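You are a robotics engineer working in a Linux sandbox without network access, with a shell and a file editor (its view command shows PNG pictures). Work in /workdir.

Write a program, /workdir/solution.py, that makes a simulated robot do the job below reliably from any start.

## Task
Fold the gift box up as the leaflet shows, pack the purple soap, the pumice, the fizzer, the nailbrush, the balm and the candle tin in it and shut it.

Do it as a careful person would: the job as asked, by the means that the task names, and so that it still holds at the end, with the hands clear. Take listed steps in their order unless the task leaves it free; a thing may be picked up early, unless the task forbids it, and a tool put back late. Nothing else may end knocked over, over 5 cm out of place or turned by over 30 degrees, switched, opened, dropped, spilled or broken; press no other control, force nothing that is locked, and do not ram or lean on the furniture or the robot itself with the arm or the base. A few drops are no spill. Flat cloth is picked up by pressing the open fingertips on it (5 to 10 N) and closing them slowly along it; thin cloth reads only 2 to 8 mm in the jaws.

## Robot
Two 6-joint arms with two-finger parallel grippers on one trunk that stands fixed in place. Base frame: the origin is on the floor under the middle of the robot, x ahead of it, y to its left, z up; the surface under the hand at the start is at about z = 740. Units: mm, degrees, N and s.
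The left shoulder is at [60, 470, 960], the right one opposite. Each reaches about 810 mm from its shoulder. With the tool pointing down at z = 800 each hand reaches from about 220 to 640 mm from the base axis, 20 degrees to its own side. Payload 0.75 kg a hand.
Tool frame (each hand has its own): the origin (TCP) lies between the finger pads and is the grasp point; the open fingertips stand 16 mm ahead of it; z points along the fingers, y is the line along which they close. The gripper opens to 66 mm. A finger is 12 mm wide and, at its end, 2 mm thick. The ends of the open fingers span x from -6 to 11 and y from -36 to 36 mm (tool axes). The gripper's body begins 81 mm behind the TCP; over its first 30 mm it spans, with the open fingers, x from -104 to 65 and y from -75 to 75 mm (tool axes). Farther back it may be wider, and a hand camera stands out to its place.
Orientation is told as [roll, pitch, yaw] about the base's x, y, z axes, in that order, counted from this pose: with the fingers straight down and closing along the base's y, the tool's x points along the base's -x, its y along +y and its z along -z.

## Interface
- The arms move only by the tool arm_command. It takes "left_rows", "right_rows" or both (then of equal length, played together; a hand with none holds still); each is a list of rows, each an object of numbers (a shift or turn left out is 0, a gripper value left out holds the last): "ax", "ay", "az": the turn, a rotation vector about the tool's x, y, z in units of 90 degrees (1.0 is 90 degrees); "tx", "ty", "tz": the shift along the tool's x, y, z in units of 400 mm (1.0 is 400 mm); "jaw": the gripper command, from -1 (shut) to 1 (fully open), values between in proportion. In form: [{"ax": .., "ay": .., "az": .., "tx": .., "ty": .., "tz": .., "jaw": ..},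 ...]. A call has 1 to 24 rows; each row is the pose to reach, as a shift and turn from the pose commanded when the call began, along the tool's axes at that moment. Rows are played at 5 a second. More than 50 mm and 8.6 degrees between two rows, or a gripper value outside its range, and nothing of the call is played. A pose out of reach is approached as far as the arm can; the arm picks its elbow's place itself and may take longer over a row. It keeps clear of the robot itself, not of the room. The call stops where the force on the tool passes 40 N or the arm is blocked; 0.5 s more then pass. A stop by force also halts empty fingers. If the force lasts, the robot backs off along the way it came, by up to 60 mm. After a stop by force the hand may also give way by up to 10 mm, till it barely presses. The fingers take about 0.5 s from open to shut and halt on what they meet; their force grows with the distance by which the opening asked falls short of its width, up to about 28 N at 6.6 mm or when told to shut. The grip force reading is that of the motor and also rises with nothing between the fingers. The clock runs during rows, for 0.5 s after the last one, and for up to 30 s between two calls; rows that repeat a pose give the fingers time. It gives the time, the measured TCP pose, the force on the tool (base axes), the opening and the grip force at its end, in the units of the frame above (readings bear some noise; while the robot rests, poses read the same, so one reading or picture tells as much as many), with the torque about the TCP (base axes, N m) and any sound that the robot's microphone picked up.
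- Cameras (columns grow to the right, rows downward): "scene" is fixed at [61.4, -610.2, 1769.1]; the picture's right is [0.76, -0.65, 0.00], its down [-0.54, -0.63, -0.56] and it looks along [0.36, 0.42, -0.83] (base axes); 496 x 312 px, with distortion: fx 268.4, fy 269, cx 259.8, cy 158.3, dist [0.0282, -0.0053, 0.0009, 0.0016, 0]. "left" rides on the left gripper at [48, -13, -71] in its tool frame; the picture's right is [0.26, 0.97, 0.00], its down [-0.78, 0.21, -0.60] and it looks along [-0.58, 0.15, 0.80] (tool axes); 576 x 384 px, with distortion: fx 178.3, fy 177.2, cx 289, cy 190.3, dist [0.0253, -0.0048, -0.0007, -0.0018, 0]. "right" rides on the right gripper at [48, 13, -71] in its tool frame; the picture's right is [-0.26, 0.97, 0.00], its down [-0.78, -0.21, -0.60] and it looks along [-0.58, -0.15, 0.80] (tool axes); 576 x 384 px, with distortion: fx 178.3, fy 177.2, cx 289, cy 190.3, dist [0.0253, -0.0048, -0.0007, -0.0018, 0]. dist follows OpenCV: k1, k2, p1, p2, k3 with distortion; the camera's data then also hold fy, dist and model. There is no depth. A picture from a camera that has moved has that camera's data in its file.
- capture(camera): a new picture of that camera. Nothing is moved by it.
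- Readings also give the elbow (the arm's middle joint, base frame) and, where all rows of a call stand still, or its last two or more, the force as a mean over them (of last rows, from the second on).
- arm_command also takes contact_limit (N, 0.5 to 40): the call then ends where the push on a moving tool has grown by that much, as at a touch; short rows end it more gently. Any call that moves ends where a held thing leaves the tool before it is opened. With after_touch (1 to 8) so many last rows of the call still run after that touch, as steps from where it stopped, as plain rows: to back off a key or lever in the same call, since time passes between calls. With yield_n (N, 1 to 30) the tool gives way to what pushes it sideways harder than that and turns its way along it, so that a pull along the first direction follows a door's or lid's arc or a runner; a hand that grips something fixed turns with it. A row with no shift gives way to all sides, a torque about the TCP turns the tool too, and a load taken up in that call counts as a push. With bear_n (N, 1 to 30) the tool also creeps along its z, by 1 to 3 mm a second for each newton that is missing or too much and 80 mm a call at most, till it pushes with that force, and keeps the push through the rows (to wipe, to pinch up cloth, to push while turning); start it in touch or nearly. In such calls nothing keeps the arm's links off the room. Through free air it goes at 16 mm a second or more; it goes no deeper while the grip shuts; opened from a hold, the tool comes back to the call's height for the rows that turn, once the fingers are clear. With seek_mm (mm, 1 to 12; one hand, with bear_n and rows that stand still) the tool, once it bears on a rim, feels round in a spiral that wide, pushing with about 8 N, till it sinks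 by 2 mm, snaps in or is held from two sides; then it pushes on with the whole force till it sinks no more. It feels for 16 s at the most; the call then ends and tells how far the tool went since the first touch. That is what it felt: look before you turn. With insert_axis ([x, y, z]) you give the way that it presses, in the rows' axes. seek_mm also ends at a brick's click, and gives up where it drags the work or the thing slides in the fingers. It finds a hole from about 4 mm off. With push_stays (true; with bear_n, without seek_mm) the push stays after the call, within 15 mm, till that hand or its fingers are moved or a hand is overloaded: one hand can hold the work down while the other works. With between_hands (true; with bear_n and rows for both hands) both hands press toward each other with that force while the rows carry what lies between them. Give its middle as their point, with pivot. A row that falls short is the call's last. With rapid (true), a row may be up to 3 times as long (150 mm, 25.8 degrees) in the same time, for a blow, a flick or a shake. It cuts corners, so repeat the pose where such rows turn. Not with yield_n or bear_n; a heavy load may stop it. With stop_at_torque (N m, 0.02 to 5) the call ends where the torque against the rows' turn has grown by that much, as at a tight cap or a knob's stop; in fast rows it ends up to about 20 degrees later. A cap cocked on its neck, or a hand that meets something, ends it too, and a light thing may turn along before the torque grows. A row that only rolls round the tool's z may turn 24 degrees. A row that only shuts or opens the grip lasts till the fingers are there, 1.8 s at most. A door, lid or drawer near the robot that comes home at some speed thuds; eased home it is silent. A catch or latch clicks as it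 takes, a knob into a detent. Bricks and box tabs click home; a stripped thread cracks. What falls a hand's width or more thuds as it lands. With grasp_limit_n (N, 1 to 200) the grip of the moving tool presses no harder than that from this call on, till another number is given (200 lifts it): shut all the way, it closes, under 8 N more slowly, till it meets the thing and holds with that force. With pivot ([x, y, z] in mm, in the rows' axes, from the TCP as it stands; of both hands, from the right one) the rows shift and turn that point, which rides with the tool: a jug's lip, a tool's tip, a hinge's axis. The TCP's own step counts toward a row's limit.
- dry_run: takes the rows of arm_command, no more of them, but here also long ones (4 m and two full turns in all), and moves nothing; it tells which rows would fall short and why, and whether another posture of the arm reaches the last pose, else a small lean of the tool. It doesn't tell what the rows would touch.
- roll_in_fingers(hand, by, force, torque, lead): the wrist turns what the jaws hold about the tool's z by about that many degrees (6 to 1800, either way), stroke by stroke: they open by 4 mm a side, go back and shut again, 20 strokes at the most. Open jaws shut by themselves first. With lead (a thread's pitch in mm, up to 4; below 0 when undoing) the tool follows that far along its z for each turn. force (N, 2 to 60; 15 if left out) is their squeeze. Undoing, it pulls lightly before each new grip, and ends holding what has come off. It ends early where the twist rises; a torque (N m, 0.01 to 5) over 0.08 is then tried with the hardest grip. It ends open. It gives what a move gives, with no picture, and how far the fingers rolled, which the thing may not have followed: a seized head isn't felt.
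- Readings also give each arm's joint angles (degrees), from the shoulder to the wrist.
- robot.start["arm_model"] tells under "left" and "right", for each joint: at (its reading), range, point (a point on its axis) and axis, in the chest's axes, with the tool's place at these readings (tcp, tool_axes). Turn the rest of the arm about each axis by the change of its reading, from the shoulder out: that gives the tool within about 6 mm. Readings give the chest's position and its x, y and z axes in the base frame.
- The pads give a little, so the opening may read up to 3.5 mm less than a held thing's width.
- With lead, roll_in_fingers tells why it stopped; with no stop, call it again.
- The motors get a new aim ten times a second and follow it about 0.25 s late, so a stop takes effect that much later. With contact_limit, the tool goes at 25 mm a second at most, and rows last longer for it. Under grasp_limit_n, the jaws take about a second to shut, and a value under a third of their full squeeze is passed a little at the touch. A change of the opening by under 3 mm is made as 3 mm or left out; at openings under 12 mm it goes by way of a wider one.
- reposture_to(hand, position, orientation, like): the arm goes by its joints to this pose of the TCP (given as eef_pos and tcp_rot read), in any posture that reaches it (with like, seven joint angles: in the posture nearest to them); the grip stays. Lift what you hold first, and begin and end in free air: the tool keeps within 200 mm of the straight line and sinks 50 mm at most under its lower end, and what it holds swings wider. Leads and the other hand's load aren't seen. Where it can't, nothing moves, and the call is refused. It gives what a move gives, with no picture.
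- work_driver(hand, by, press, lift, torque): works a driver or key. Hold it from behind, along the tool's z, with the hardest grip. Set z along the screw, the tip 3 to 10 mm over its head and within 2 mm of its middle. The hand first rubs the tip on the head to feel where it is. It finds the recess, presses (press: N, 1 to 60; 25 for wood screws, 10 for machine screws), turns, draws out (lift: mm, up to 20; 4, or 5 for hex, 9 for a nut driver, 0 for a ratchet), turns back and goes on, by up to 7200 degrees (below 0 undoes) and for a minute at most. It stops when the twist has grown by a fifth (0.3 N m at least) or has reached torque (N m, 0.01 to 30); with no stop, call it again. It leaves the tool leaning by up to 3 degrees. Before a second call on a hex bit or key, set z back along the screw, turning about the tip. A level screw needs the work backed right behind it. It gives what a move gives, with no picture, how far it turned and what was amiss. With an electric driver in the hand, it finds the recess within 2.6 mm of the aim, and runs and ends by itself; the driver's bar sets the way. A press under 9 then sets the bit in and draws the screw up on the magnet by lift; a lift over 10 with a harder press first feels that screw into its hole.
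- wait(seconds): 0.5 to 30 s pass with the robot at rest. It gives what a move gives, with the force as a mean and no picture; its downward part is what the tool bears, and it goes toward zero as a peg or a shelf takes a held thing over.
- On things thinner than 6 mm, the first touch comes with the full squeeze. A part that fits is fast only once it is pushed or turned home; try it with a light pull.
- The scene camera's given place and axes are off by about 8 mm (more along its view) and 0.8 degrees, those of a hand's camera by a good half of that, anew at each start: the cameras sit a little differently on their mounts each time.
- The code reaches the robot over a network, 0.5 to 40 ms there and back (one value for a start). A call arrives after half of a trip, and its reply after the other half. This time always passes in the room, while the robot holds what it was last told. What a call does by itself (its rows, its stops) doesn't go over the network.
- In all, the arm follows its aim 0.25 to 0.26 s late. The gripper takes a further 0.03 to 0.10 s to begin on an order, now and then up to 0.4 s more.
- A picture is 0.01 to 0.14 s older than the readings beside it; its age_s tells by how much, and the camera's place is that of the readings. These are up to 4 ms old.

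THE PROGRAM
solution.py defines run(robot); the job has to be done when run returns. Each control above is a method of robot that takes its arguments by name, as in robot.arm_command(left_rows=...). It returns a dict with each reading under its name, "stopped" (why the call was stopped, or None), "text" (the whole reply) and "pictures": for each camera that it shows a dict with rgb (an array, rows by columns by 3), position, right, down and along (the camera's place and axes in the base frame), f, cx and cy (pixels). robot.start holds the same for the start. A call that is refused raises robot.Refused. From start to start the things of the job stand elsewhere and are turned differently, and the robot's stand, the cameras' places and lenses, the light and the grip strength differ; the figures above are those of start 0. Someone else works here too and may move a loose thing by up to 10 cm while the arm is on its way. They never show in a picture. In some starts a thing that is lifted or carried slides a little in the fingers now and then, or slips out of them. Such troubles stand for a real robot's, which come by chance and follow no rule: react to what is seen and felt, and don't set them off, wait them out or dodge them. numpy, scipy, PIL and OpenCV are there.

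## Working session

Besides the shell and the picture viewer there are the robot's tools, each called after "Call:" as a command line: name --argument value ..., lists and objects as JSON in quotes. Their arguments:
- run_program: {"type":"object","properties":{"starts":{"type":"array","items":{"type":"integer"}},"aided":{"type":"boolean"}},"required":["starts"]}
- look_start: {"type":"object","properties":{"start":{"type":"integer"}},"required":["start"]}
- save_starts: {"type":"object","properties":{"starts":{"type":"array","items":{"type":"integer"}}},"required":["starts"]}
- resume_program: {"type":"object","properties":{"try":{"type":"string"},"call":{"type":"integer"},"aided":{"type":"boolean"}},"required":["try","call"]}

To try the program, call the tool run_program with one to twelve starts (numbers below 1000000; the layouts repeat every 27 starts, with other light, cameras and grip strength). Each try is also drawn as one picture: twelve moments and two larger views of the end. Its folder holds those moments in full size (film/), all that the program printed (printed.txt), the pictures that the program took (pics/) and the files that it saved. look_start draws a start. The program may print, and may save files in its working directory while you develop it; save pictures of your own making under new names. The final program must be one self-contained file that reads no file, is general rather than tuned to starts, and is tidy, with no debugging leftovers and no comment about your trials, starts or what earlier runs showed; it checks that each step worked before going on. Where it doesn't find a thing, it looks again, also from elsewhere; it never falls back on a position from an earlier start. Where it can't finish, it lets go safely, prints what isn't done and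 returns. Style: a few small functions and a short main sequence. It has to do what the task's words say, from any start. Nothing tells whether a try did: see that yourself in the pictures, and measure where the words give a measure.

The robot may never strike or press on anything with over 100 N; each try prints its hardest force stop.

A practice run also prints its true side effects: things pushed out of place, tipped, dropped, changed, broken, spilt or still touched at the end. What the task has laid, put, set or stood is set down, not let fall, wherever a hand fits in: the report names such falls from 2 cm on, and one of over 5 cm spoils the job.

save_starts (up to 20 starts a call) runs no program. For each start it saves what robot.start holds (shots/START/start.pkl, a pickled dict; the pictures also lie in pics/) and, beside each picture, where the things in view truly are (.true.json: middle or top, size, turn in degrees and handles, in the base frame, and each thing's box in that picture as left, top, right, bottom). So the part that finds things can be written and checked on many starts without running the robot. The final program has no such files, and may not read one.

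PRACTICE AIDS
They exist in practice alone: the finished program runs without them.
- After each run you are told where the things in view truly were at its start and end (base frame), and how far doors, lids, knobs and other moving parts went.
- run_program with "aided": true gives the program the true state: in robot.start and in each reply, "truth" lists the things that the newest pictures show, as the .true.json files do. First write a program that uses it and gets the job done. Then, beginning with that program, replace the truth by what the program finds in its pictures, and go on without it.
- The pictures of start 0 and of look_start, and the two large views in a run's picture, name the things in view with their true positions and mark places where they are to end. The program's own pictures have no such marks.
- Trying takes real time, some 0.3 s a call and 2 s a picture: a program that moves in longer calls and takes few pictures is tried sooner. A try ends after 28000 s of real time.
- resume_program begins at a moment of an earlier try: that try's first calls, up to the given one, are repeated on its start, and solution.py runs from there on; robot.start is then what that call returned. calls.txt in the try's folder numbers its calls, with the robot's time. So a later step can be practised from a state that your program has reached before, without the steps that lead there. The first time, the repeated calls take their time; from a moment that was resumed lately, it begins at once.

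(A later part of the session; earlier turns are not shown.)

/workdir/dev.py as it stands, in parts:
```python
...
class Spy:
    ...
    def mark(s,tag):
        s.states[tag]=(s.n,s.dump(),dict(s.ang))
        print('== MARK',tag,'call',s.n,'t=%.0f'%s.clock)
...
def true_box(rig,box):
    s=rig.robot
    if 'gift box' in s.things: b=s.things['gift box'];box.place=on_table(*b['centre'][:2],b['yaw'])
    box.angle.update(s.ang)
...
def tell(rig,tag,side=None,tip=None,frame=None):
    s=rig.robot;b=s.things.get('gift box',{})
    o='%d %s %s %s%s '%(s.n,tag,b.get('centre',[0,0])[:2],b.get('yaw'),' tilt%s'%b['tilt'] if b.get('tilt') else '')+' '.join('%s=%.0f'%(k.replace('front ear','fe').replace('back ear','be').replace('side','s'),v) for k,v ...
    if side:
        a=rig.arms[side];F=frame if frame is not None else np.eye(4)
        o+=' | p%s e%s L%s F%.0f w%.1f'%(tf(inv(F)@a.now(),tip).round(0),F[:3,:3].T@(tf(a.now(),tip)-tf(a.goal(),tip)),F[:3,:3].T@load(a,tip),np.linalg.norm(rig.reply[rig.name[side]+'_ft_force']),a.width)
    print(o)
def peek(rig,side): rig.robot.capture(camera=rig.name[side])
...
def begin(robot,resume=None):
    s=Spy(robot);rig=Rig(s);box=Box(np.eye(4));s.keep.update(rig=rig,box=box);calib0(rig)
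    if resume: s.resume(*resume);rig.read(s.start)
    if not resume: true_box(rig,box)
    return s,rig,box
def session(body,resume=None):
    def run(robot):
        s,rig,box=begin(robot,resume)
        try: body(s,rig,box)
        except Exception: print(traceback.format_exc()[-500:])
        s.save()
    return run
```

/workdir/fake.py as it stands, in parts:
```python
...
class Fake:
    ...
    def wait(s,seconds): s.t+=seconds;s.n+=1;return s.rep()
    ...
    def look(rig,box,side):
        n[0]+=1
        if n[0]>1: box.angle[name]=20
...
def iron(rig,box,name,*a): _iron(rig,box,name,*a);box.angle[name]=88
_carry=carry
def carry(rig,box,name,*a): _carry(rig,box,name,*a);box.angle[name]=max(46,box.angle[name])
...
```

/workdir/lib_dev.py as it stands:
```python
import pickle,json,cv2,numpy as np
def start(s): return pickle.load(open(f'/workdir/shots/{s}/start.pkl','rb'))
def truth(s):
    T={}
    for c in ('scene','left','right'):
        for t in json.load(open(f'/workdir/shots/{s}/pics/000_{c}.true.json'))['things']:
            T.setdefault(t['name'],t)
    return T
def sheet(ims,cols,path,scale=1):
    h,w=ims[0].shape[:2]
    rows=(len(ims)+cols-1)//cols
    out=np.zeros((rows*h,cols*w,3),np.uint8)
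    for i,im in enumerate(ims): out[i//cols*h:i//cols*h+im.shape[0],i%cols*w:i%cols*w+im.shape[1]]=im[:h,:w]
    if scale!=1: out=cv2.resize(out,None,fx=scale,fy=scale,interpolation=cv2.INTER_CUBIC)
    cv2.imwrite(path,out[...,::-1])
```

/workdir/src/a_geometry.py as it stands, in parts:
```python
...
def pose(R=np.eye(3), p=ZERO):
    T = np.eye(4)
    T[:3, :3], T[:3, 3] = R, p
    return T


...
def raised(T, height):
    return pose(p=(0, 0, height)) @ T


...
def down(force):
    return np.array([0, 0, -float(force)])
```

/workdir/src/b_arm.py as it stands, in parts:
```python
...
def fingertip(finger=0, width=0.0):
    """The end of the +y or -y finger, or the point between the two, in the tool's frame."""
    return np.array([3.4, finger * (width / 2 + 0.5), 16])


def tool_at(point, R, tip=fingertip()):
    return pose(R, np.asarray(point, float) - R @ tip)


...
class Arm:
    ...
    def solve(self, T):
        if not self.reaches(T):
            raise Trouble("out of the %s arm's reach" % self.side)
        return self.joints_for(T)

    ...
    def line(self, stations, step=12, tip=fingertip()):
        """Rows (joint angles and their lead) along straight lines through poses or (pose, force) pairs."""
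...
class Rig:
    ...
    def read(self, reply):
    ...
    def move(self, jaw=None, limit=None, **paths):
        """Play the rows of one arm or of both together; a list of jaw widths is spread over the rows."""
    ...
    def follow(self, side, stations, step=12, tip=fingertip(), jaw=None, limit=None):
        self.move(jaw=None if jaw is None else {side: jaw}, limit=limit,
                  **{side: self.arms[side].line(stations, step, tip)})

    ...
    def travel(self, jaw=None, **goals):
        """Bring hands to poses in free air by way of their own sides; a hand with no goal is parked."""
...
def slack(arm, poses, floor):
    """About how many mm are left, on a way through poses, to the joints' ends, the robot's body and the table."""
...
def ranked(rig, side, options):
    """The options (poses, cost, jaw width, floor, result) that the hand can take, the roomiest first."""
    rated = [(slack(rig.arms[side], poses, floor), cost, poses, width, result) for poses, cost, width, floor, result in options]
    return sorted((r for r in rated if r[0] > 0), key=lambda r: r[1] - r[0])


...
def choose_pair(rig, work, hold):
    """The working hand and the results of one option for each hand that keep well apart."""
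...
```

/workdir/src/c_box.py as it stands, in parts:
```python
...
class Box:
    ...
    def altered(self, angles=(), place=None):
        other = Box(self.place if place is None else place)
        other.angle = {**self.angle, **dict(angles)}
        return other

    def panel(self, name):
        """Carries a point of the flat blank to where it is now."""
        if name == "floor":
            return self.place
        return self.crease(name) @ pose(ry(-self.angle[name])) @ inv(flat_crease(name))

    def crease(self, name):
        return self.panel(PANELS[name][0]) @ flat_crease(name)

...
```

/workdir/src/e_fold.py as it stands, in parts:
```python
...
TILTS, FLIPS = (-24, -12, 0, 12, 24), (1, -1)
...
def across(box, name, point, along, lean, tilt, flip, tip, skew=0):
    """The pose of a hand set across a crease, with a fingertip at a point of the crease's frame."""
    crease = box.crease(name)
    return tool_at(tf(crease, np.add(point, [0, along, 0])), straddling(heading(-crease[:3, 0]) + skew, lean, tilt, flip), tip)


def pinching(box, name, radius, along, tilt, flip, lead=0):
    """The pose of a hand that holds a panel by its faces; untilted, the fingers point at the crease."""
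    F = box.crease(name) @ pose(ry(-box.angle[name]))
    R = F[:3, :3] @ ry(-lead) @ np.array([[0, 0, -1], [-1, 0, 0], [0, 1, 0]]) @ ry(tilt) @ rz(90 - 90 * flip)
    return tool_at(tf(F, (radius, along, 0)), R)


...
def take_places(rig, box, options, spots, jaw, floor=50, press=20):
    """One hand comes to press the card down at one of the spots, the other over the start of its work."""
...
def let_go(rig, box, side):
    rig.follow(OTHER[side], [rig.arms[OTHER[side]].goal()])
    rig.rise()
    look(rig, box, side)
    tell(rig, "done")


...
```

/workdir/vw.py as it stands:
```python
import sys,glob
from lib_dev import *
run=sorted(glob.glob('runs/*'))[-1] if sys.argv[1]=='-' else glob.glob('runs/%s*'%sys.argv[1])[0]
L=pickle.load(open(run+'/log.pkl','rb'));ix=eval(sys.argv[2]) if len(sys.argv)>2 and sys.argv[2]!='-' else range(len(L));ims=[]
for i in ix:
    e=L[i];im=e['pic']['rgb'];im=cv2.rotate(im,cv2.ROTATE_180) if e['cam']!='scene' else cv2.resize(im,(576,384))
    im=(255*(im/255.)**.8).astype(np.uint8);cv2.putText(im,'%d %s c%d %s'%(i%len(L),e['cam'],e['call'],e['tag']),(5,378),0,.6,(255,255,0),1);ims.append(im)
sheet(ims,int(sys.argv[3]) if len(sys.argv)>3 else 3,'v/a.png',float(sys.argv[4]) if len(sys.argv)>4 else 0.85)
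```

Call:
resume_program --try "062_start0" --call 293 --aided true

```text
start 0: the program ran to its end; ended at 732 s after 104 calls; force stops 0; side effects: none; picture: runs/063_start0/film.png
truly, at the start (base frame, mm): gift box middle [390.0, 13.0, 741.0], turned 12.0 degrees; purple soap middle [550.0, 255.0, 750.0], turned 81.0 degrees; gift box inside top [389.0, 14.0, 743.0], turned 12.0 degrees; pumice middle [572.0, 496.0, 750.0], turned 145.0 degrees; fizzer middle [681.0, -171.0, 749.0], turned 29.0 degrees; nailbrush middle [674.0, -369.0, 751.0], turned 100.0 degrees; balm middle [423.0, 543.0, 749.0], turned 128.0 degrees; candle tin middle [529.0, -372.0, 749.0], turned -107.0 degrees; gift box left back ear middle [256.0, 104.0, 741.0], turned to 0.0 degrees (shut 90.0, open 0.0); gift box back wall middle [365.0, 127.0, 741.0], turned to -0.0 degrees (shut 90.0, open 0.0); gift box left lid wing middle [242.0, 219.0, 741.0], turned to 0.0 degrees (shut 90.0, open 0.0); gift box left side middle [280.0, -11.0, 741.0], turned to 0.0 degrees (shut 90.0, open 0.0); gift box lid middle [342.0, 237.0, 741.0], turned to 0.0 degrees (shut 90.0, open 0.0); gift box right back ear middle [475.0, 150.0, 741.0], turned to 0.0 degrees (shut 90.0, open 0.0); gift box right lid wing middle [441.0, 261.0, 741.0], turned to 0.0 degrees (shut 90.0, open 0.0); gift box lid flap middle [320.0, 342.0, 741.0], turned to 0.0 degrees (shut 90.0, open 0.0)
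truly, at the end (base frame, mm): gift box middle [407.0, -6.0, 741.0], turned 0.0 degrees; purple soap middle [550.0, 255.0, 750.0], turned 81.0 degrees; gift box inside top [407.0, -5.0, 743.0], turned 0.0 degrees; fizzer middle [681.0, -171.0, 749.0], turned 29.0 degrees; nailbrush middle [674.0, -369.0, 751.0], turned 100.0 degrees; balm middle [423.0, 543.0, 749.0], turned 128.0 degrees; candle tin middle [529.0, -372.0, 749.0], turned -107.0 degrees; gift box left lid wing middle [326.0, 227.0, 761.0], turned to 91.3 degrees (shut 90.0, open 0.0); gift box lid middle [408.0, 223.0, 741.0], turned to -0.0 degrees (shut 90.0, open 0.0); gift box lid flap middle [408.0, 308.0, 763.0], turned to 94.1 degrees (shut 90.0, open 0.0); gift box left back ear middle [349.0, 82.0, 767.0], turned to 89.3 degrees (shut 90.0, open 0.0); gift box back wall middle [407.0, 111.0, 741.0], turned to 0.0 degrees (shut 90.0, open 0.0); gift box right lid wing middle [490.0, 226.0, 761.0], turned to 90.8 degrees (shut 90.0, open 0.0); gift box right back ear middle [466.0, 82.0, 767.0], turned to 89.0 degrees (shut 90.0, open 0.0); gift box left side middle [320.0, -6.0, 767.0], turned to 89.5 degrees (shut 90.0, open 0.0); gift box right side middle [494.0, -7.0, 767.0], turned to 89.4 degrees (shut 90.0, open 0.0)
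truly, parts that move: gift box left back ear turns from 90 (shut) to 0 (open) degrees: 0 at the start, 0 to 89.7 on the way, 89.3 at the end; gift box back wall turns from 90 (shut) to 0 (open) degrees: -0 at the start, -1.1 to 0.2 on the way, 0 at the end; gift box left lid wing turns from 90 (shut) to 0 (open) degrees: 0 at the start, 0 to 157.8 on the way, 91.3 at the end; gift box left side turns from 90 (shut) to 0 (open) degrees: 0 at the start, 0 to 89.6 on the way, 89.5 at the end; gift box lid turns from 90 (shut) to 0 (open) degrees: 0 at the start, -0.3 to 2.6 on the way, -0 at the end; gift box right back ear turns from 90 (shut) to 0 (open) degrees: 0 at the start, 0 to 89.5 on the way, 89 at the end; gift box right lid wing turns from 90 (shut) to 0 (open) degrees: 0 at the start, 0 to 158.2 on the way, 90.8 at the end; gift box lid flap turns from 90 (shut) to 0 (open) degrees: 0 at the start, 0 to 163.4 on the way, 94.1 at the end
    . score [(27, 'left')]
301 ironed [380.0, 27.0] 3.0 be-=89 wing-=1 s-=90 be+=89 flap=163 | p[-40.   3.  12.] e[-0.5  3.  -2.2] L[ 0.5 -0.8 -2.6] F7 w0.0
303 done [381.0, 25.0] 2.0 be-=89 wing-=1 s-=90 be+=89 flap=94
== MARK flap call 303 t=557
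    . score [(25, 'left')]
    wing+ set 0.6 0
    . wing+ lean 48 w 38.4 drift -11.1
    wing+ set 20.9 0.0
    . score [(30, 'left')]
327 rise [371.0, 27.0] 3.0 tilt1 be-=89 wing-=1 be+=89 wing+=87 flap=94 s+=89 | p[-3.  0. 32.] e[-0.6  0.3  0.8] L[ 1.4 -0.8 -2. ] F3 w2.0
330 leant [383.0, 29.0] 4.0 be-=89 wing-=1 be+=89 wing+=140 flap=94 s+=89 | p[-19.  -0.  20.] e[ 0.2 -0.2  1.6] L[ 3.7 -2.1 -4.6] F3 w2.0
333 up [377.0, 29.0] 3.0 be-=89 wing-=1 be+=89 wing+=79 flap=94 s+=89
    . score [(30, 'left')]
341 ironed [377.0, 30.0] 3.0 be-=89 wing-=1 be+=89 wing+=158 flap=94 s+=89 | p[-40.   1.  16.] e[-1.1  0.5 -1.2] L[ 1.4 -0.7 -4.9] F5 w0.0
343 done [377.0, 29.0] 3.0 be-=89 wing-=1 be+=89 wing+=91 flap=94 s+=89
== MARK wing+ call 343 t=635
    . score [(30, 'left'), (30, 'right')]
353 rise [379.0, 30.0] 3.0 tilt1 be-=89 s-=89 be+=89 inner=88 rim=91 front=89 s+=89 | p[-2. -1. 34.] e[ 0.2 -1.3  0.9] L[-1.4  3.2 -2.7] F2 w2.0
357 carried [400.0, 0.0] 1.0 be-=89 s-=90 be+=89 inner=88 rim=91 front=89 s+=89
    . score [(30, 'left')]
    wing- set 1.3 0
    . wing- lean 48 w 39.1 drift -5.2
    wing- set 22.1 0.0
    . score [(30, 'left')]
381 rise [409.0, -2.0] 1.0 tilt1 be-=89 wing-=87 s-=90 be+=89 wing+=91 flap=94 s+=89 | p[-3. -0. 32.] e[-0.7 -0.   0.8] L[-0.5  0.7 -2.1] F3 w2.0
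384 leant [403.0, -2.0] 1.0 tilt1 be-=89 wing-=140 s-=90 be+=89 wing+=91 flap=94 | p[-19.  -0.  19.] e[ 0.3 -0.3  0.2] L[-0.8  0.6 -0.5] F7 w2.0
387 up [405.0, -2.0] 1.0 be-=89 wing-=78 s-=90 be+=89 wing+=91 flap=94
    . score [(30, 'left')]
395 ironed [405.0, -2.0] 1.0 be-=89 wing-=158 s-=90 be+=89 wing+=91 flap=94 | p[-40.  -4.  15.] e[-1.5 -3.6 -2.7] L[ 1.6  0.4 -0.9] F6 w0.0
397 done [407.0, -6.0] 0.0 be-=89 wing-=91 s-=90 be+=89 wing+=91 flap=94 s+=89
== MARK wing- call 397 t=732
```

```bash
cd /workdir; cat >> src/e_fold.py <<'EOF'


def raise_back(rig, box):
    """Swing the lid upright by one of its wings, which folds the back wall up."""
    def grip(angle, way):
        name, tilt, flip = way
        back = np.sign(box.crease(name)[:3, 1] @ box.place[:3, 1])
        return pinching(box.altered({"back": angle, "lid": 0}), name, 24, -28 * back, tilt * back, flip)

    side, way = take_places(rig, box, lambda hand: [
        ([grip(a, way) for a in (0, 30, 60, 92)], 0, 30, 10, (grip(0, way), way))
        for way in itertools.product(("wing+", "wing-"), (30, 45, 55), FLIPS)], [(0, -10), (-30, -10), (30, -10)], 30, 62, 16)
    rig.follow(side, [grip(0, way)])
    rig.follow(side, [grip(0, way)], jaw=0)
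    for angles in np.split(np.linspace(0, 92, 12), 3):
        rig.follow(side, [grip(a, way) for a in angles], 15)
        peek(rig, side); tell(rig, "back", side, fingertip(), box.place)
    rig.wait(3)
    rig.follow(side, [grip(a, way) for a in np.linspace(92, 52, 5)], 15)
    rig.follow(side, [grip(52, way)] * 2, jaw=[30])
    rig.follow(side, [grip(52, way) @ pose(p=(0, 0, -45))], 25)
    let_go(rig, box, side)


def shutting(box, total, way):
    """The shut hand behind the lid, when back wall and lid together are folded so far."""
    swing, roll = way
    back = min(total, 88)
    point = tf(box.altered({"back": back, "lid": total - back}).panel("lid"), (0, 275, -2))
    lean = np.interp(total, [52, 90, 180], [66, 50, 22])
    return tool_at(point, rz(box.yaw() - 90 + swing) @ ry(-lean) @ DOWN @ rz(roll))


def shoehorn(box, way, inside=-76):
    """The shut hand that lies on the front wall's rim, so that the flap slides down it into the box."""
    return across(box, "front", (-91.5 - inside, 0, 55), way[0], -55, *way[1:3], fingertip())


def shut_lid(rig, box):
    start = box.angle["back"] + box.angle["lid"]
    side, way, guide = choose_pair(
        rig, lambda hand: [([shutting(box, a, way) for a in (start - 6, 90, 135, 180)], 0.2 * abs(way[0]), 0, 60, way)
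                           for way in itertools.product((-30, 0, 30), range(0, 360, 90))],
        lambda hand: [([shoehorn(box, way)], 0.3 * abs(way[1]), 0, 15, way) for way in itertools.product([0], TILTS, FLIPS)])
    helper = OTHER[side]
    print(side, way, guide)
    rig.travel(jaw={side: 0, helper: 0}, **{side: shutting(box, start - 8, way) @ pose(p=(0, 0, -25)), helper: raised(shoehorn(box, guide), 50)})
    rig.follow(helper, [raised(shoehorn(box, guide), 8), (shoehorn(box, guide), down(12))])
    peek(rig, helper); tell(rig, "guide", helper, fingertip(), box.place)
    for totals in ((start - 8, 70, 90), (105, 120), (130, 140), (150, 160), (166,), (172,)):
        rig.follow(side, [shutting(box, a, way) for a in totals])
        peek(rig, helper); tell(rig, "shut %d" % totals[-1], side, fingertip(), box.place)
    rig.robot.keep["loc"] = side, way, guide
    rig.robot.mark("nearly")
    rig.follow(helper, [raised(shoehorn(box, guide), 2), raised(shoehorn(box, guide, -125), 10)])
    for force in (4, 12):
        rig.follow(side, [(shutting(box, 180, way), down(force))], 5)
        peek(rig, helper); tell(rig, "press", side, fingertip(), box.place)
    rig.follow(side, [raised(shutting(box, 180, way), 30)], 5)
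    rig.wait(2)
    peek(rig, helper); tell(rig, "free", side, fingertip(), box.place)
EOF
python3 - <<'EOF'
p='/workdir/fake.py';s=open(p).read()
s=s.replace("_carry=carry","_rb=raise_back\ndef raise_back(rig,box): _rb(rig,box);box.angle['back']=52\n_carry=carry")
open(p,'w').write(s)
EOF
cat > solution.py <<'EOF'
exec(open('/workdir/dev.py').read())
def body(s,rig,box):
  raise_back(rig,box);s.mark('back')
  shut_lid(rig,box)
run=session(body,('063_start0','wing-'))
EOF
python3 fake.py | tail -30 | grep -v set
```

```text
(-30, -10), (30, -10)], 30, 62, 16)
        ^^^^^^^^^^^^^^^^^^^^^^^^^^^^^^^^^^^^^^^^^^^^^^^^^^^^^^^^^^^^^^^^^^^^^^^^^^^^^^^^^^^^^^^^^^^^^^^^^^^^^^^^^^^^^^^^^^^^^^
  File "/workdir/src/e_fold.py", line 149, in take_places
    side, (start, way), (spot, R) = choose_pair(rig, options, holds)
                                    ~~~~~~~~~~~^^^^^^^^^^^^^^^^^^^^^
  File "/workdir/src/b_arm.py", line 346, in choose_pair
    raise Trouble("the two hands find no room")
Trouble: the two hands find no room

robot time 0 cpu 0.28182148933410645
```

```bash
cd /workdir; cat > t4.py <<'EOF'
exec(open('/workdir/dev.py').read())
from lib_dev import start
class R: pass
x=R();x.start=start(0);s,rig,box=begin(x,('063_start0','wing-'))
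def grip(angle, way):
        name, tilt, flip = way
        back = np.sign(box.crease(name)[:3, 1] @ box.place[:3, 1])
        return pinching(box.altered({"back": angle, "lid": 0}), name, 24, -28 * back, tilt * back, flip)
for way in itertools.product(("wing+", "wing-"), (-45,30, 45, 55), FLIPS):
  print(way,[(round(slack(rig.arms['left'],[grip(a,way)],10)),ik('left',grip(a,way))[3:].round().tolist()) for a in (0,45,92)],tf(inv(box.place),tf(grip(0,way),(0,0,-200))),tf(inv(box.place),tf(grip(92,way),(0,0,-200))))
EOF
python3 t4.py
```

```text
('wing+', -45, 1) [(-4, [-32.0, 106.0, 134.0]), (-85, [-79.0, 140.0, 105.0]), (-146, [-141.0, 139.0, 61.0])] [ 79.5  66.7 180.6] [ 79.5 -86.6 -29.6]
('wing+', -45, -1) [(-11, [-33.0, 107.0, -46.0]), (-86, [-78.0, 140.0, -74.0]), (-144, [-140.0, 139.0, -118.0])] [ 79.6  61.9 175.8] [ 79.6 -81.7 -34.2]
('wing+', 30, 1) [(30, [43.0, 44.0, 78.0]), (30, [-12.0, 89.0, 131.0]), (-134, [-49.0, 136.0, 122.0])] [ 79.1 327.9 210.8] [  79.1 -126.   230.5]
('wing+', 30, -1) [(30, [42.0, 44.0, -101.0]), (30, [-12.0, 90.0, -48.0]), (-137, [-48.0, 136.0, -57.0])] [ 79.  322.1 214.2] [  79.  -129.2  224.5]
('wing+', 45, 1) [(15, [65.0, 49.0, 55.0]), (30, [-0.0, 73.0, 125.0]), (-110, [-35.0, 129.0, 128.0])] [ 79.6 372.1 175.8] [ 79.6 -92.5 275.9]
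('wing+', 45, -1) [(30, [64.0, 49.0, -124.0]), (30, [-0.0, 73.0, -54.0]), (-113, [-35.0, 129.0, -51.0])] [ 79.5 367.3 180.6] [ 79.5 -97.1 270.9]
('wing+', 55, 1) [(-14, [75.0, 56.0, 44.0]), (30, [9.0, 64.0, 118.0]), (-90, [-27.0, 124.0, 131.0])] [ 80.  395.9 146.6] [ 80.  -64.1 300.6]
('wing+', 55, -1) [(13, [75.0, 56.0, -135.0]), (30, [9.0, 64.0, -61.0]), (-94, [-27.0, 124.0, -48.0])] [ 79.9 392.  152.2] [ 79.9 -69.6 296.5]
('wing-', -45, 1) [(15, [-22.0, 90.0, -25.0]), (-1, [-62.0, 150.0, -59.0]), (-66, [-147.0, 148.0, -133.0])] [-78.   61.9 175.8] [-78.  -81.6 -34.2]
('wing-', -45, -1) [(30, [-22.0, 90.0, 155.0]), (0, [-61.0, 150.0, 122.0]), (-69, [-148.0, 148.0, 46.0])] [-77.9  66.7 180.6] [-77.9 -86.6 -29.6]
('wing-', 30, 1) [(30, [64.0, 30.0, -117.0]), (30, [-8.0, 75.0, -32.0]), (-59, [-36.0, 145.0, -42.0])] [-77.2 322.1 214.2] [ -77.2 -129.1  224.5]
('wing-', 30, -1) [(30, [65.0, 30.0, 61.0]), (30, [-8.0, 75.0, 147.0]), (-56, [-37.0, 145.0, 137.0])] [-77.3 327.9 210.8] [ -77.3 -125.9  230.5]
('wing-', 45, 1) [(30, [89.0, 41.0, -149.0]), (30, [1.0, 59.0, -40.0]), (-32, [-25.0, 136.0, -36.0])] [-77.9 367.3 180.6] [-77.9 -97.1 270.9]
('wing-', 45, -1) [(15, [90.0, 42.0, 29.0]), (30, [1.0, 58.0, 139.0]), (-28, [-26.0, 136.0, 144.0])] [-78.  372.1 175.8] [-78.  -92.5 275.9]
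('wing-', 55, 1) [(12, [96.0, 52.0, -161.0]), (30, [10.0, 49.0, -49.0]), (-10, [-19.0, 130.0, -33.0])] [-78.6 392.  152.1] [-78.6 -69.5 296.5]
('wing-', 55, -1) [(-14, [96.0, 53.0, 17.0]), (30, [10.0, 48.0, 130.0]), (-5, [-20.0, 130.0, 147.0])] [-78.7 395.9 146.6] [-78.7 -64.1 300.6]
```

```bash
cd /workdir; python3 - <<'EOF'
p='src/e_fold.py';s=open(p).read()
a=s.index('def raise_back');b=s.index('def shoehorn')
s=s[:a]+'''def shutting(box, total, way):
    """The shut hand behind the lid, when back wall and lid together are folded so far."""
    swing, roll = way
    back = min(total, 90)
    point = tf(box.altered({"back": back, "lid": total - back}).panel("lid"), (0, 280, -2))
    lean = np.interp(total, [20, 52, 90, 180], [84, 68, 50, 22])
    return tool_at(point, rz(box.yaw() - 90 + swing) @ ry(-lean) @ DOWN @ rz(roll))


def shutting_ways(box, totals):
    return [([shutting(box, a, way) for a in totals], 0.2 * abs(way[0]), 0, 8, way)
            for way in itertools.product((-30, 0, 30), range(0, 360, 90))]


def raise_back(rig, box):
    """Lift the lid by one of its wings, then push it upright from behind, which folds the back wall up."""
    def grip(angle, way):
        name, tilt, flip = way
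        back = np.sign(box.crease(name)[:3, 1] @ box.place[:3, 1])
        return pinching(box.altered({"back": angle, "lid": 0}), name, 24, -28 * back, tilt * back, flip)

    side, way = take_places(rig, box, lambda hand: [
        ([grip(a, way) for a in (0, 30, 60)], 0, 30, 10, (grip(0, way), way))
        for way in itertools.product(("wing+", "wing-"), (20, 32, 44), FLIPS)], [(0, -10), (-30, -10), (30, -10)], 30, 62, 16)
    rig.follow(side, [grip(0, way)])
    rig.follow(side, [grip(0, way)], jaw=0)
    rig.follow(side, [grip(a, way) for a in np.linspace(0, 60, 8)], 15)
    rig.wait(2)
    peek(rig, side); tell(rig, "back", side, fingertip(), box.place)
    rig.follow(side, [grip(a, way) for a in np.linspace(60, 32, 4)], 15)
    rig.follow(side, [grip(32, way)] * 2 + [grip(32, way) @ pose(p=(0, 0, -45))], 20, jaw=[30])
    look(rig, box, side)
    tell(rig, "let go")
    start = box.angle["back"] - 7
    way = ranked(rig, side, shutting_ways(box, (start, 60, 94)))[0][4]
    behind = shutting(box, start, way) @ pose(p=(0, 0, -60))
    rig.move(jaw={side: 0}, **{side: rig.arms[side].swing([rig.arms[side].solve(raised(behind, 130))])})
    rig.follow(side, [behind], 30)
    rig.follow(side, [shutting(box, a, way) for a in np.linspace(start, 94, 8)], 15)
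    rig.wait(3)
    peek(rig, OTHER[side]); tell(rig, "pushed", side, fingertip(), box.place)
    rig.follow(side, [shutting(box, a, way) for a in np.linspace(94, 42, 5)] + [shutting(box, 42, way) @ pose(p=(0, 0, -60))], 20)
    let_go(rig, box, side)


'''+s[b:]
s=s.replace('''lambda hand: [([shutting(box, a, way) for a in (start - 6, 90, 135, 180)], 0.2 * abs(way[0]), 0, 60, way)
                           for way in itertools.product((-30, 0, 30), range(0, 360, 90))],''','''lambda hand: shutting_ways(box, (start - 6, 90, 135, 180)),''')
s=s.replace("shutting(box, start - 8, way) @ pose(p=(0, 0, -25))","shutting(box, start - 8, way) @ pose(p=(0, 0, -50))")
open(p,'w').write(s)
p='/workdir/fake.py';s=open(p).read()
s=s.replace("def raise_back(rig,box): _rb(rig,box);box.angle['back']=52","def raise_back(rig,box): box.angle['back']=32;_rb(rig,box);box.angle['back']=52")
open(p,'w').write(s)
EOF
python3 fake.py | tail -30 | grep -v set
```

```text
    . left gap inf room 30 20
    left ('wing-', 32, 1) (30, -10)
== MARK back call 423 t=55
    . left gap 3 room 30 30
left (0, 270) (0, 0, 1)
== MARK nearly call 440 t=79
robot time 87.1 cpu 1.5223109722137451
```

```bash
cd /workdir; python3 - <<'EOF'
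p='src/e_fold.py';s=open(p).read()
s=s.replace("[grip(32, way) @ pose(p=(0, 0, -45))], 20, jaw=[30])","[grip(32, way) @ pose(p=(0, 0, -110))], 25, jaw=[30])")
open(p,'w').write(s)
EOF
python3 fake.py | tail -3
```

```text
left (0, 270) (0, 0, 1)
== MARK nearly call 440 t=79
robot time 87.5 cpu 1.4591078758239746
```

Call:
resume_program --try "063_start0" --call 397 --aided true

```text
start 0: the program ran to its end; ended at 764 s after 16 calls; force stops 0; side effects: gift box is still touched; picture: runs/064_start0/film.png
truly, at the start (base frame, mm): gift box middle [390.0, 13.0, 741.0], turned 12.0 degrees; purple soap middle [550.0, 255.0, 750.0], turned 81.0 degrees; gift box inside top [389.0, 14.0, 743.0], turned 12.0 degrees; pumice middle [572.0, 496.0, 750.0], turned 145.0 degrees; fizzer middle [681.0, -171.0, 749.0], turned 29.0 degrees; nailbrush middle [674.0, -369.0, 751.0], turned 100.0 degrees; balm middle [423.0, 543.0, 749.0], turned 128.0 degrees; candle tin middle [529.0, -372.0, 749.0], turned -107.0 degrees; gift box left back ear middle [256.0, 104.0, 741.0], turned to 0.0 degrees (shut 90.0, open 0.0); gift box back wall middle [365.0, 127.0, 741.0], turned to -0.0 degrees (shut 90.0, open 0.0); gift box left lid wing middle [242.0, 219.0, 741.0], turned to 0.0 degrees (shut 90.0, open 0.0); gift box left side middle [280.0, -11.0, 741.0], turned to 0.0 degrees (shut 90.0, open 0.0); gift box lid middle [342.0, 237.0, 741.0], turned to 0.0 degrees (shut 90.0, open 0.0); gift box right back ear middle [475.0, 150.0, 741.0], turned to 0.0 degrees (shut 90.0, open 0.0); gift box right lid wing middle [441.0, 261.0, 741.0], turned to 0.0 degrees (shut 90.0, open 0.0); gift box lid flap middle [320.0, 342.0, 741.0], turned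 to 0.0 degrees (shut 90.0, open 0.0)
truly, at the end (base frame, mm): gift box middle [407.0, -5.0, 741.0], turned 0.0 degrees; purple soap middle [550.0, 255.0, 750.0], turned 81.0 degrees; gift box inside top [407.0, -4.0, 743.0], turned 0.0 degrees; pumice middle [572.0, 496.0, 750.0], turned 145.0 degrees; fizzer middle [681.0, -171.0, 749.0], turned 29.0 degrees; nailbrush middle [674.0, -369.0, 751.0], turned 100.0 degrees; candle tin middle [529.0, -372.0, 749.0], turned -107.0 degrees; gift box right side middle [494.0, -5.0, 767.0], turned to 89.3 degrees (shut 90.0, open 0.0); gift box inner wall middle [407.0, -90.0, 767.0], turned to 88.0 degrees (shut 90.0, open 0.0); gift box front wall middle [407.0, -97.0, 767.0], turned to 89.4 degrees (shut 90.0, open 0.0); gift box wall top middle [407.0, -94.0, 792.0], turned to 91.2 degrees (shut 90.0, open 0.0); gift box right back ear middle [465.0, 83.0, 767.0], turned to 89.0 degrees (shut 90.0, open 0.0); gift box left side middle [321.0, -6.0, 767.0], turned to 89.5 degrees (shut 90.0, open 0.0); gift box back wall middle [407.0, 111.0, 749.0], turned to 17.5 degrees (shut 90.0, open 0.0); gift box left back ear middle [349.0, 83.0, 767.0], turned to 89.2 degrees (shut 90.0, open 0.0); gift box left lid wing middle [325.0, 216.0, 801.0], turned to 90.8 degrees (shut 90.0, open 0.0)
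truly, parts that move: gift box left back ear turns from 90 (shut) to 0 (open) degrees: 0 at the start, 0 to 89.4 on the way, 89.2 at the end; gift box back wall turns from 90 (shut) to 0 (open) degrees: -0 at the start, -1.1 to 17.5 on the way, 17.5 at the end; gift box left lid wing turns from 90 (shut) to 0 (open) degrees: 0 at the start, 0 to 157.8 on the way, 90.8 at the end; gift box left side turns from 90 (shut) to 0 (open) degrees: 0 at the start, 0 to 89.6 on the way, 89.5 at the end; gift box lid turns from 90 (shut) to 0 (open) degrees: 0 at the start, -0.5 to 3.4 on the way, -0.5 at the end; gift box right back ear turns from 90 (shut) to 0 (open) degrees: 0 at the start, 0 to 89.2 on the way, 89 at the end; gift box right lid wing turns from 90 (shut) to 0 (open) degrees: 0 at the start, 0 to 158.2 on the way, 90.8 at the end; gift box lid flap turns from 90 (shut) to 0 (open) degrees: 0 at the start, 0 to 163.4 on the way, 94.1 at the end
    . left gap inf room 30 20
    left ('wing-', 32, 1) (30, -10)
410 back [407.0, -6.0] 0.0 be-=89 wing-=92 s-=90 lid=3 be+=89 inner=88 rim=91 front=89 s+=89 | p[-81. 137. 120.] e[ 0.   3.3 -2.5] L[ 1.5 -3.   1.8] F11 w2.0
413 let go [407.0, -5.0] 0.0 be-=89 back=18 wing-=91 s-=90 be+=89 inner=88 rim=91 front=89 s+=89
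Traceback (most recent call last):
  File "<string>", line 74, in run
  File "solution.py", line 3, in body
    raise_back(rig,box);s.mark('back')
    ~~~~~~~~~~^^^^^^^^^
  File "/workdir/src/e_fold.py", line 309, in raise_back
    way = ranked(rig, side, shutting_ways(box, (start, 60, 94)))[0][4]
          ~~~~~~~~~~~~~~~~~~~~~~~~~~~~~~~~~~~~~~~~~~~~~~~~~~~~~~^^^
IndexError: list index out of range
```

```bash
cd /workdir; python3 - <<'EOF'
p='src/e_fold.py';s=open(p).read()
s=s.replace('''    point = tf(box.altered({"back": back, "lid": total - back}).panel("lid"), (0, 280, -2))
    lean = np.interp(total, [20, 52, 90, 180], [84, 68, 50, 22])
''','''    along, under, lean = (np.interp(total, [17, 50, 90, 180], values) for values in (
        [302, 293, 282, 282], [16, 6, 3, 2], [60, 62, 48, 22]))
    point = tf(box.altered({"back": back, "lid": total - back}).panel("lid"), (0, along, -under))
''')
s=s.replace('''    start = box.angle["back"] - 7
''','''    start = box.angle["back"]
''')
s=s.replace('''    behind = shutting(box, start, way) @ pose(p=(0, 0, -60))
''','''    behind = pose(p=45 * box.place[:3, 1]) @ shutting(box, start, way)
''')
s=s.replace("shutting(box, start - 8, way) @ pose(p=(0, 0, -50))","pose(p=50 * box.place[:3, 1]) @ shutting(box, start, way)").replace("(start - 8, 70, 90)","(start, 70, 90)").replace("(start - 6, 90, 135, 180)","(start, 90, 135, 180)")
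s=s.replace("np.linspace(94, 42, 5)] + [shutting(box, 42, way) @ pose(p=(0, 0, -60))], 20)","np.linspace(94, 38, 5)] + [pose(p=45 * box.place[:3, 1]) @ shutting(box, 38, way)], 20)")
s=s.replace('''    look(rig, box, side)
    tell(rig, "let go")
    start = box.angle["back"]
''','''    look(rig, box, side)
    tell(rig, "let go")
    push_back(rig, box, side)


def push_back(rig, box, side):
    start = box.angle["back"]
''')
open(p,'w').write(s)
p='/workdir/fake.py';s=open(p).read()
s=s.replace("_carry=carry","_pb=push_back\ndef push_back(rig,box,side): box.angle['back']=17;_pb(rig,box,side);box.angle['back']=44\n_carry=carry")
open(p,'w').write(s)
EOF
cat > solution.py <<'EOF'
exec(open('/workdir/dev.py').read())
def body(s,rig,box):
  true_box(rig,box)
  push_back(rig,box,'left');s.mark('back')
  shut_lid(rig,box)
run=session(body,('064_start0',412))
EOF
python3 fake.py | tail -8
```

```text
== MARK back call 422 t=22
    . left gap 1 room 30 30
left (0, 270) (0, 0, 1)
== MARK nearly call 440 t=46
robot time 54.80000000000001 cpu 0.416884183883667
```

Call:
resume_program --try "064_start0" --call 412 --aided true

```text
start 0: the program ran to its end; ended at 822 s after 36 calls; force stops 0; side effects: gift box lid is still touched; picture: runs/065_start0/film.png
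truly, at the start (base frame, mm): gift box middle [390.0, 13.0, 741.0], turned 12.0 degrees; purple soap middle [550.0, 255.0, 750.0], turned 81.0 degrees; gift box inside top [389.0, 14.0, 743.0], turned 12.0 degrees; pumice middle [572.0, 496.0, 750.0], turned 145.0 degrees; fizzer middle [681.0, -171.0, 749.0], turned 29.0 degrees; nailbrush middle [674.0, -369.0, 751.0], turned 100.0 degrees; balm middle [423.0, 543.0, 749.0], turned 128.0 degrees; candle tin middle [529.0, -372.0, 749.0], turned -107.0 degrees; gift box left back ear middle [256.0, 104.0, 741.0], turned to 0.0 degrees (shut 90.0, open 0.0); gift box back wall middle [365.0, 127.0, 741.0], turned to -0.0 degrees (shut 90.0, open 0.0); gift box left lid wing middle [242.0, 219.0, 741.0], turned to 0.0 degrees (shut 90.0, open 0.0); gift box left side middle [280.0, -11.0, 741.0], turned to 0.0 degrees (shut 90.0, open 0.0); gift box lid middle [342.0, 237.0, 741.0], turned to 0.0 degrees (shut 90.0, open 0.0); gift box right back ear middle [475.0, 150.0, 741.0], turned to 0.0 degrees (shut 90.0, open 0.0); gift box right lid wing middle [441.0, 261.0, 741.0], turned to 0.0 degrees (shut 90.0, open 0.0); gift box lid flap middle [320.0, 342.0, 741.0], turned to 0.0 degrees (shut 90.0, open 0.0)
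truly, at the end (base frame, mm): gift box middle [411.0, -13.0, 741.0], turned -1.0 degrees; purple soap middle [550.0, 255.0, 750.0], turned 81.0 degrees; pumice middle [572.0, 496.0, 750.0], turned 145.0 degrees; fizzer middle [681.0, -171.0, 749.0], turned 29.0 degrees; nailbrush middle [674.0, -369.0, 751.0], turned 100.0 degrees; candle tin middle [529.0, -372.0, 749.0], turned -107.0 degrees; gift box lid flap middle [410.0, -105.0, 839.0], turned to 20.1 degrees (shut 90.0, open 0.0); gift box wall top middle [410.0, -102.0, 792.0], turned to 91.5 degrees (shut 90.0, open 0.0); gift box lid middle [411.0, -1.0, 816.0], turned to 77.9 degrees (shut 90.0, open 0.0); gift box front wall middle [410.0, -105.0, 767.0], turned to 89.4 degrees (shut 90.0, open 0.0); gift box right lid wing middle [493.0, -11.0, 798.0], turned to 90.7 degrees (shut 90.0, open 0.0); gift box left lid wing middle [330.0, -9.0, 798.0], turned to 90.7 degrees (shut 90.0, open 0.0); gift box right side middle [498.0, -15.0, 767.0], turned to 89.5 degrees (shut 90.0, open 0.0); gift box left side middle [324.0, -12.0, 767.0], turned to 89.5 degrees (shut 90.0, open 0.0); gift box back wall middle [413.0, 80.0, 767.0], turned to 86.0 degrees (shut 90.0, open 0.0); gift box right back ear middle [471.0, 74.0, 767.0], turned to 89.3 degrees (shut 90.0, open 0.0)
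truly, parts that move: gift box left back ear turns from 90 (shut) to 0 (open) degrees: 0 at the start, 0 to 89.3 on the way, 89.3 at the end; gift box back wall turns from 90 (shut) to 0 (open) degrees: -0 at the start, -0 to 90.6 on the way, 86 at the end; gift box left lid wing turns from 90 (shut) to 0 (open) degrees: 0 at the start, 0 to 91.6 on the way, 90.7 at the end; gift box left side turns from 90 (shut) to 0 (open) degrees: 0 at the start, 0 to 89.5 on the way, 89.5 at the end; gift box lid turns from 90 (shut) to 0 (open) degrees: 0 at the start, -1.5 to 91.4 on the way, 77.9 at the end; gift box right back ear turns from 90 (shut) to 0 (open) degrees: 0 at the start, 0 to 89.3 on the way, 89.3 at the end; gift box right lid wing turns from 90 (shut) to 0 (open) degrees: 0 at the start, 0 to 90.8 on the way, 90.7 at the end; gift box lid flap turns from 90 (shut) to 0 (open) degrees: 0 at the start, -13.1 to 94.1 on the way, 20.1 at the end
418 pushed [408.0, -5.0] 0.0 wing-=91 lid=9 be+=89 wing+=91 flap=94 inner=88 rim=91 front=89 s+=89 | p[  2.  87. 192.] e[1.6 1.  0. ] L[-1.1  0.7  0.3] F6 w0.0
422 done [408.0, -5.0] -1.0 wing-=91 be+=89 wing+=91 flap=94 inner=88 rim=91 front=89 s+=89
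== MARK back call 422 t=787
    . left gap 1 room 30 30
left (0, 270) (0, 0, 1)
427 guide [408.0, -5.0] 0.0 wing-=91 s-=90 wing+=91 flap=94 rim=91 front=90 s+=89 | p[ -6. -75.  50.] e[-5.9  0.6 -6.3] L[-0.2 -1.3 -8.2] F19 w0.0
430 shut 90 [409.0, -5.0] 0.0 wing-=91 s-=90 lid=6 wing+=91 flap=94 rim=91 front=90 s+=90 | p[ -0.  97. 192.] e[-0.2  1.1 -0.4] L[ 0.3 -0.3 -0.5] F7 w0.0
432 shut 120 [409.0, -5.0] 0.0 wing-=91 s-=90 lid=27 wing+=91 flap=94 rim=91 front=90 s+=90 | p[  3.  29. 175.] e[ 2.6  3.3 -0. ] L[ 0.6 -1.9 -1. ] F9 w0.0
434 shut 140 [409.0, -5.0] 0.0 back=90 wing-=91 s-=89 lid=47 wing+=91 flap=94 rim=91 front=90 s+=90 | p[  3. -10. 146.] e[2.6 2.3 0.8] L[ 1.  -2.4 -0.9] F10 w0.0
436 shut 160 [409.0, -5.0] 0.0 back=90 wing-=91 s-=89 lid=67 wing+=91 flap=94 rim=91 front=90 s+=90 | p[  1. -36. 104.] e[1.5 2.4 0.7] L[ 1.5 -2.7 -2. ] F11 w0.0
438 shut 166 [409.0, -5.0] 0.0 back=90 wing-=91 s-=89 lid=71 wing+=91 flap=94 rim=91 front=90 s+=90 | p[  2. -41.  95.] e[2.4 2.3 4.8] L[ 3.7 -6.2 -5. ] F15 w0.0
440 shut 172 [414.0, -8.0] -1.0 back=91 wing-=91 s-=90 lid=71 wing+=91 flap=94 rim=92 front=90 s+=90 | p[  7. -45.  94.] e[ 7.1  1.5 18.5] L[  7.2 -12.2 -14. ] F26 w0.0
== MARK nearly call 440 t=813
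443 press [411.0, -11.0] -1.0 wing-=91 s-=90 lid=87 wing+=91 flap=28 rim=92 front=89 s+=90 | p[ -0. -47.  56.] e[-0.   1.4  0.4] L[ 1.8 -2.7 -5.7] F13 w0.0
445 press [411.0, -11.0] -1.0 wing-=91 s-=90 lid=91 wing+=91 flap=-13 rim=92 front=90 s+=90 | p[  0. -45.  52.] e[ 0.2  3.3 -4.4] L[  0.9  -1.8 -10.8] F17 w0.0
448 free [411.0, -13.0] -1.0 back=86 wing-=91 s-=90 lid=78 wing+=91 flap=20 rim=92 front=89 s+=90 | p[  2. -48.  90.] e[ 1.6 -0.5  3.8] L[ 0.1 -0.4 -1.5] F8 w0.0
```

```bash
cd /workdir; python3 vw.py - "[2,5,6,7,8,11]" 3 0.8
```

```text
(no output)
```

View /workdir/v/a.png

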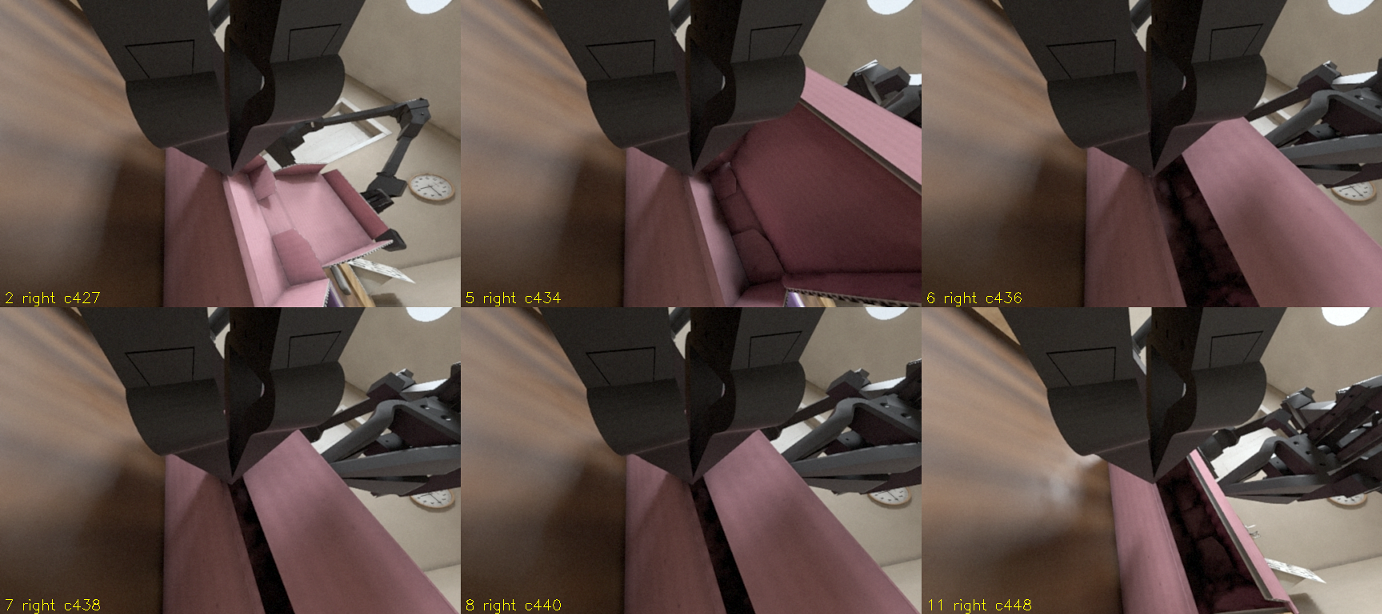

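```bash
cd /workdir; python3 - <<'EOF'
p='src/e_fold.py';s=open(p).read()
a=s.index('def shoehorn')
s=s[:a]+'''def fronting(box, way, y, z):
    """The shut hand that points at the box from in front of it."""
    return across(box, "front", (-91.5 - y, 0, z - CARD / 2), way[0], -55, *way[1:3], fingertip())


def shut_lid(rig, box):
    start = box.angle["back"] + box.angle["lid"]
    side, way, guide = choose_pair(
        rig, lambda hand: shutting_ways(box, (start, 90, 135, 168)),
        lambda hand: [([fronting(box, way, -84, 55), fronting(box, way, -72, 64)], 0.3 * abs(way[1]), 0, 15, way)
                      for way in itertools.product([0], TILTS, FLIPS)])
    helper = OTHER[side]
    print(side, way, guide)
    rig.travel(jaw={side: 0, helper: 0}, **{side: pose(p=50 * box.place[:3, 1]) @ shutting(box, start, way),
                                            helper: fronting(box, guide, -84, 105)})
    rig.follow(helper, [fronting(box, guide, -84, 63), (fronting(box, guide, -84, 55), down(12))])
    rig.follow(side, [shutting(box, a, way) for a in np.linspace(start, 140, 10)], 18)
    peek(rig, helper); tell(rig, "140", side, fingertip(), box.place)
    rig.follow(helper, [fronting(box, guide, -84, 58), fronting(box, guide, -108, 80)])
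    rig.follow(side, [shutting(box, a, way) for a in (150, 161)])
    peek(rig, helper); tell(rig, "161", side, fingertip(), box.place)
    rig.follow(helper, [fronting(box, guide, -72, 80)], 6)
    peek(rig, helper); tell(rig, "push", helper, fingertip(), box.place)
    rig.move(**{side: rig.arms[side].line([shutting(box, 171, way)], 4), helper: rig.arms[helper].line([fronting(box, guide, -75, 64)], 3)})
    peek(rig, helper); tell(rig, "171", helper, fingertip(), box.place)
    rig.robot.keep["loc"] = side, way, guide
    rig.robot.mark("nearly")
    rig.follow(helper, [fronting(box, guide, -125, 75)])
    for force in (3, 12):
        rig.follow(side, [(shutting(box, 180, way), down(force))], 5)
        peek(rig, helper); tell(rig, "press", side, fingertip(), box.place)
    rig.follow(side, [raised(shutting(box, 180, way), 60)], 8)
    rig.wait(2)
    peek(rig, helper); tell(rig, "free", side, fingertip(), box.place)
'''
s=s.replace("[302, 293, 282, 282]","[302, 293, 282, 272]")
open(p,'w').write(s)
EOF
cat > solution.py <<'EOF'
exec(open('/workdir/dev.py').read())
def body(s,rig,box):
  box.angle.update(back=40,lid=0)
  shut_lid(rig,box)
run=session(body,('065_start0','back'))
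EOF
python3 fake.py | tail -8
```

```text
    . left gap 16 room 30 30
left (0, 270) (0, 0, 1)
== MARK nearly call 436 t=25
robot time 33.400000000000006 cpu 0.32414722442626953
```

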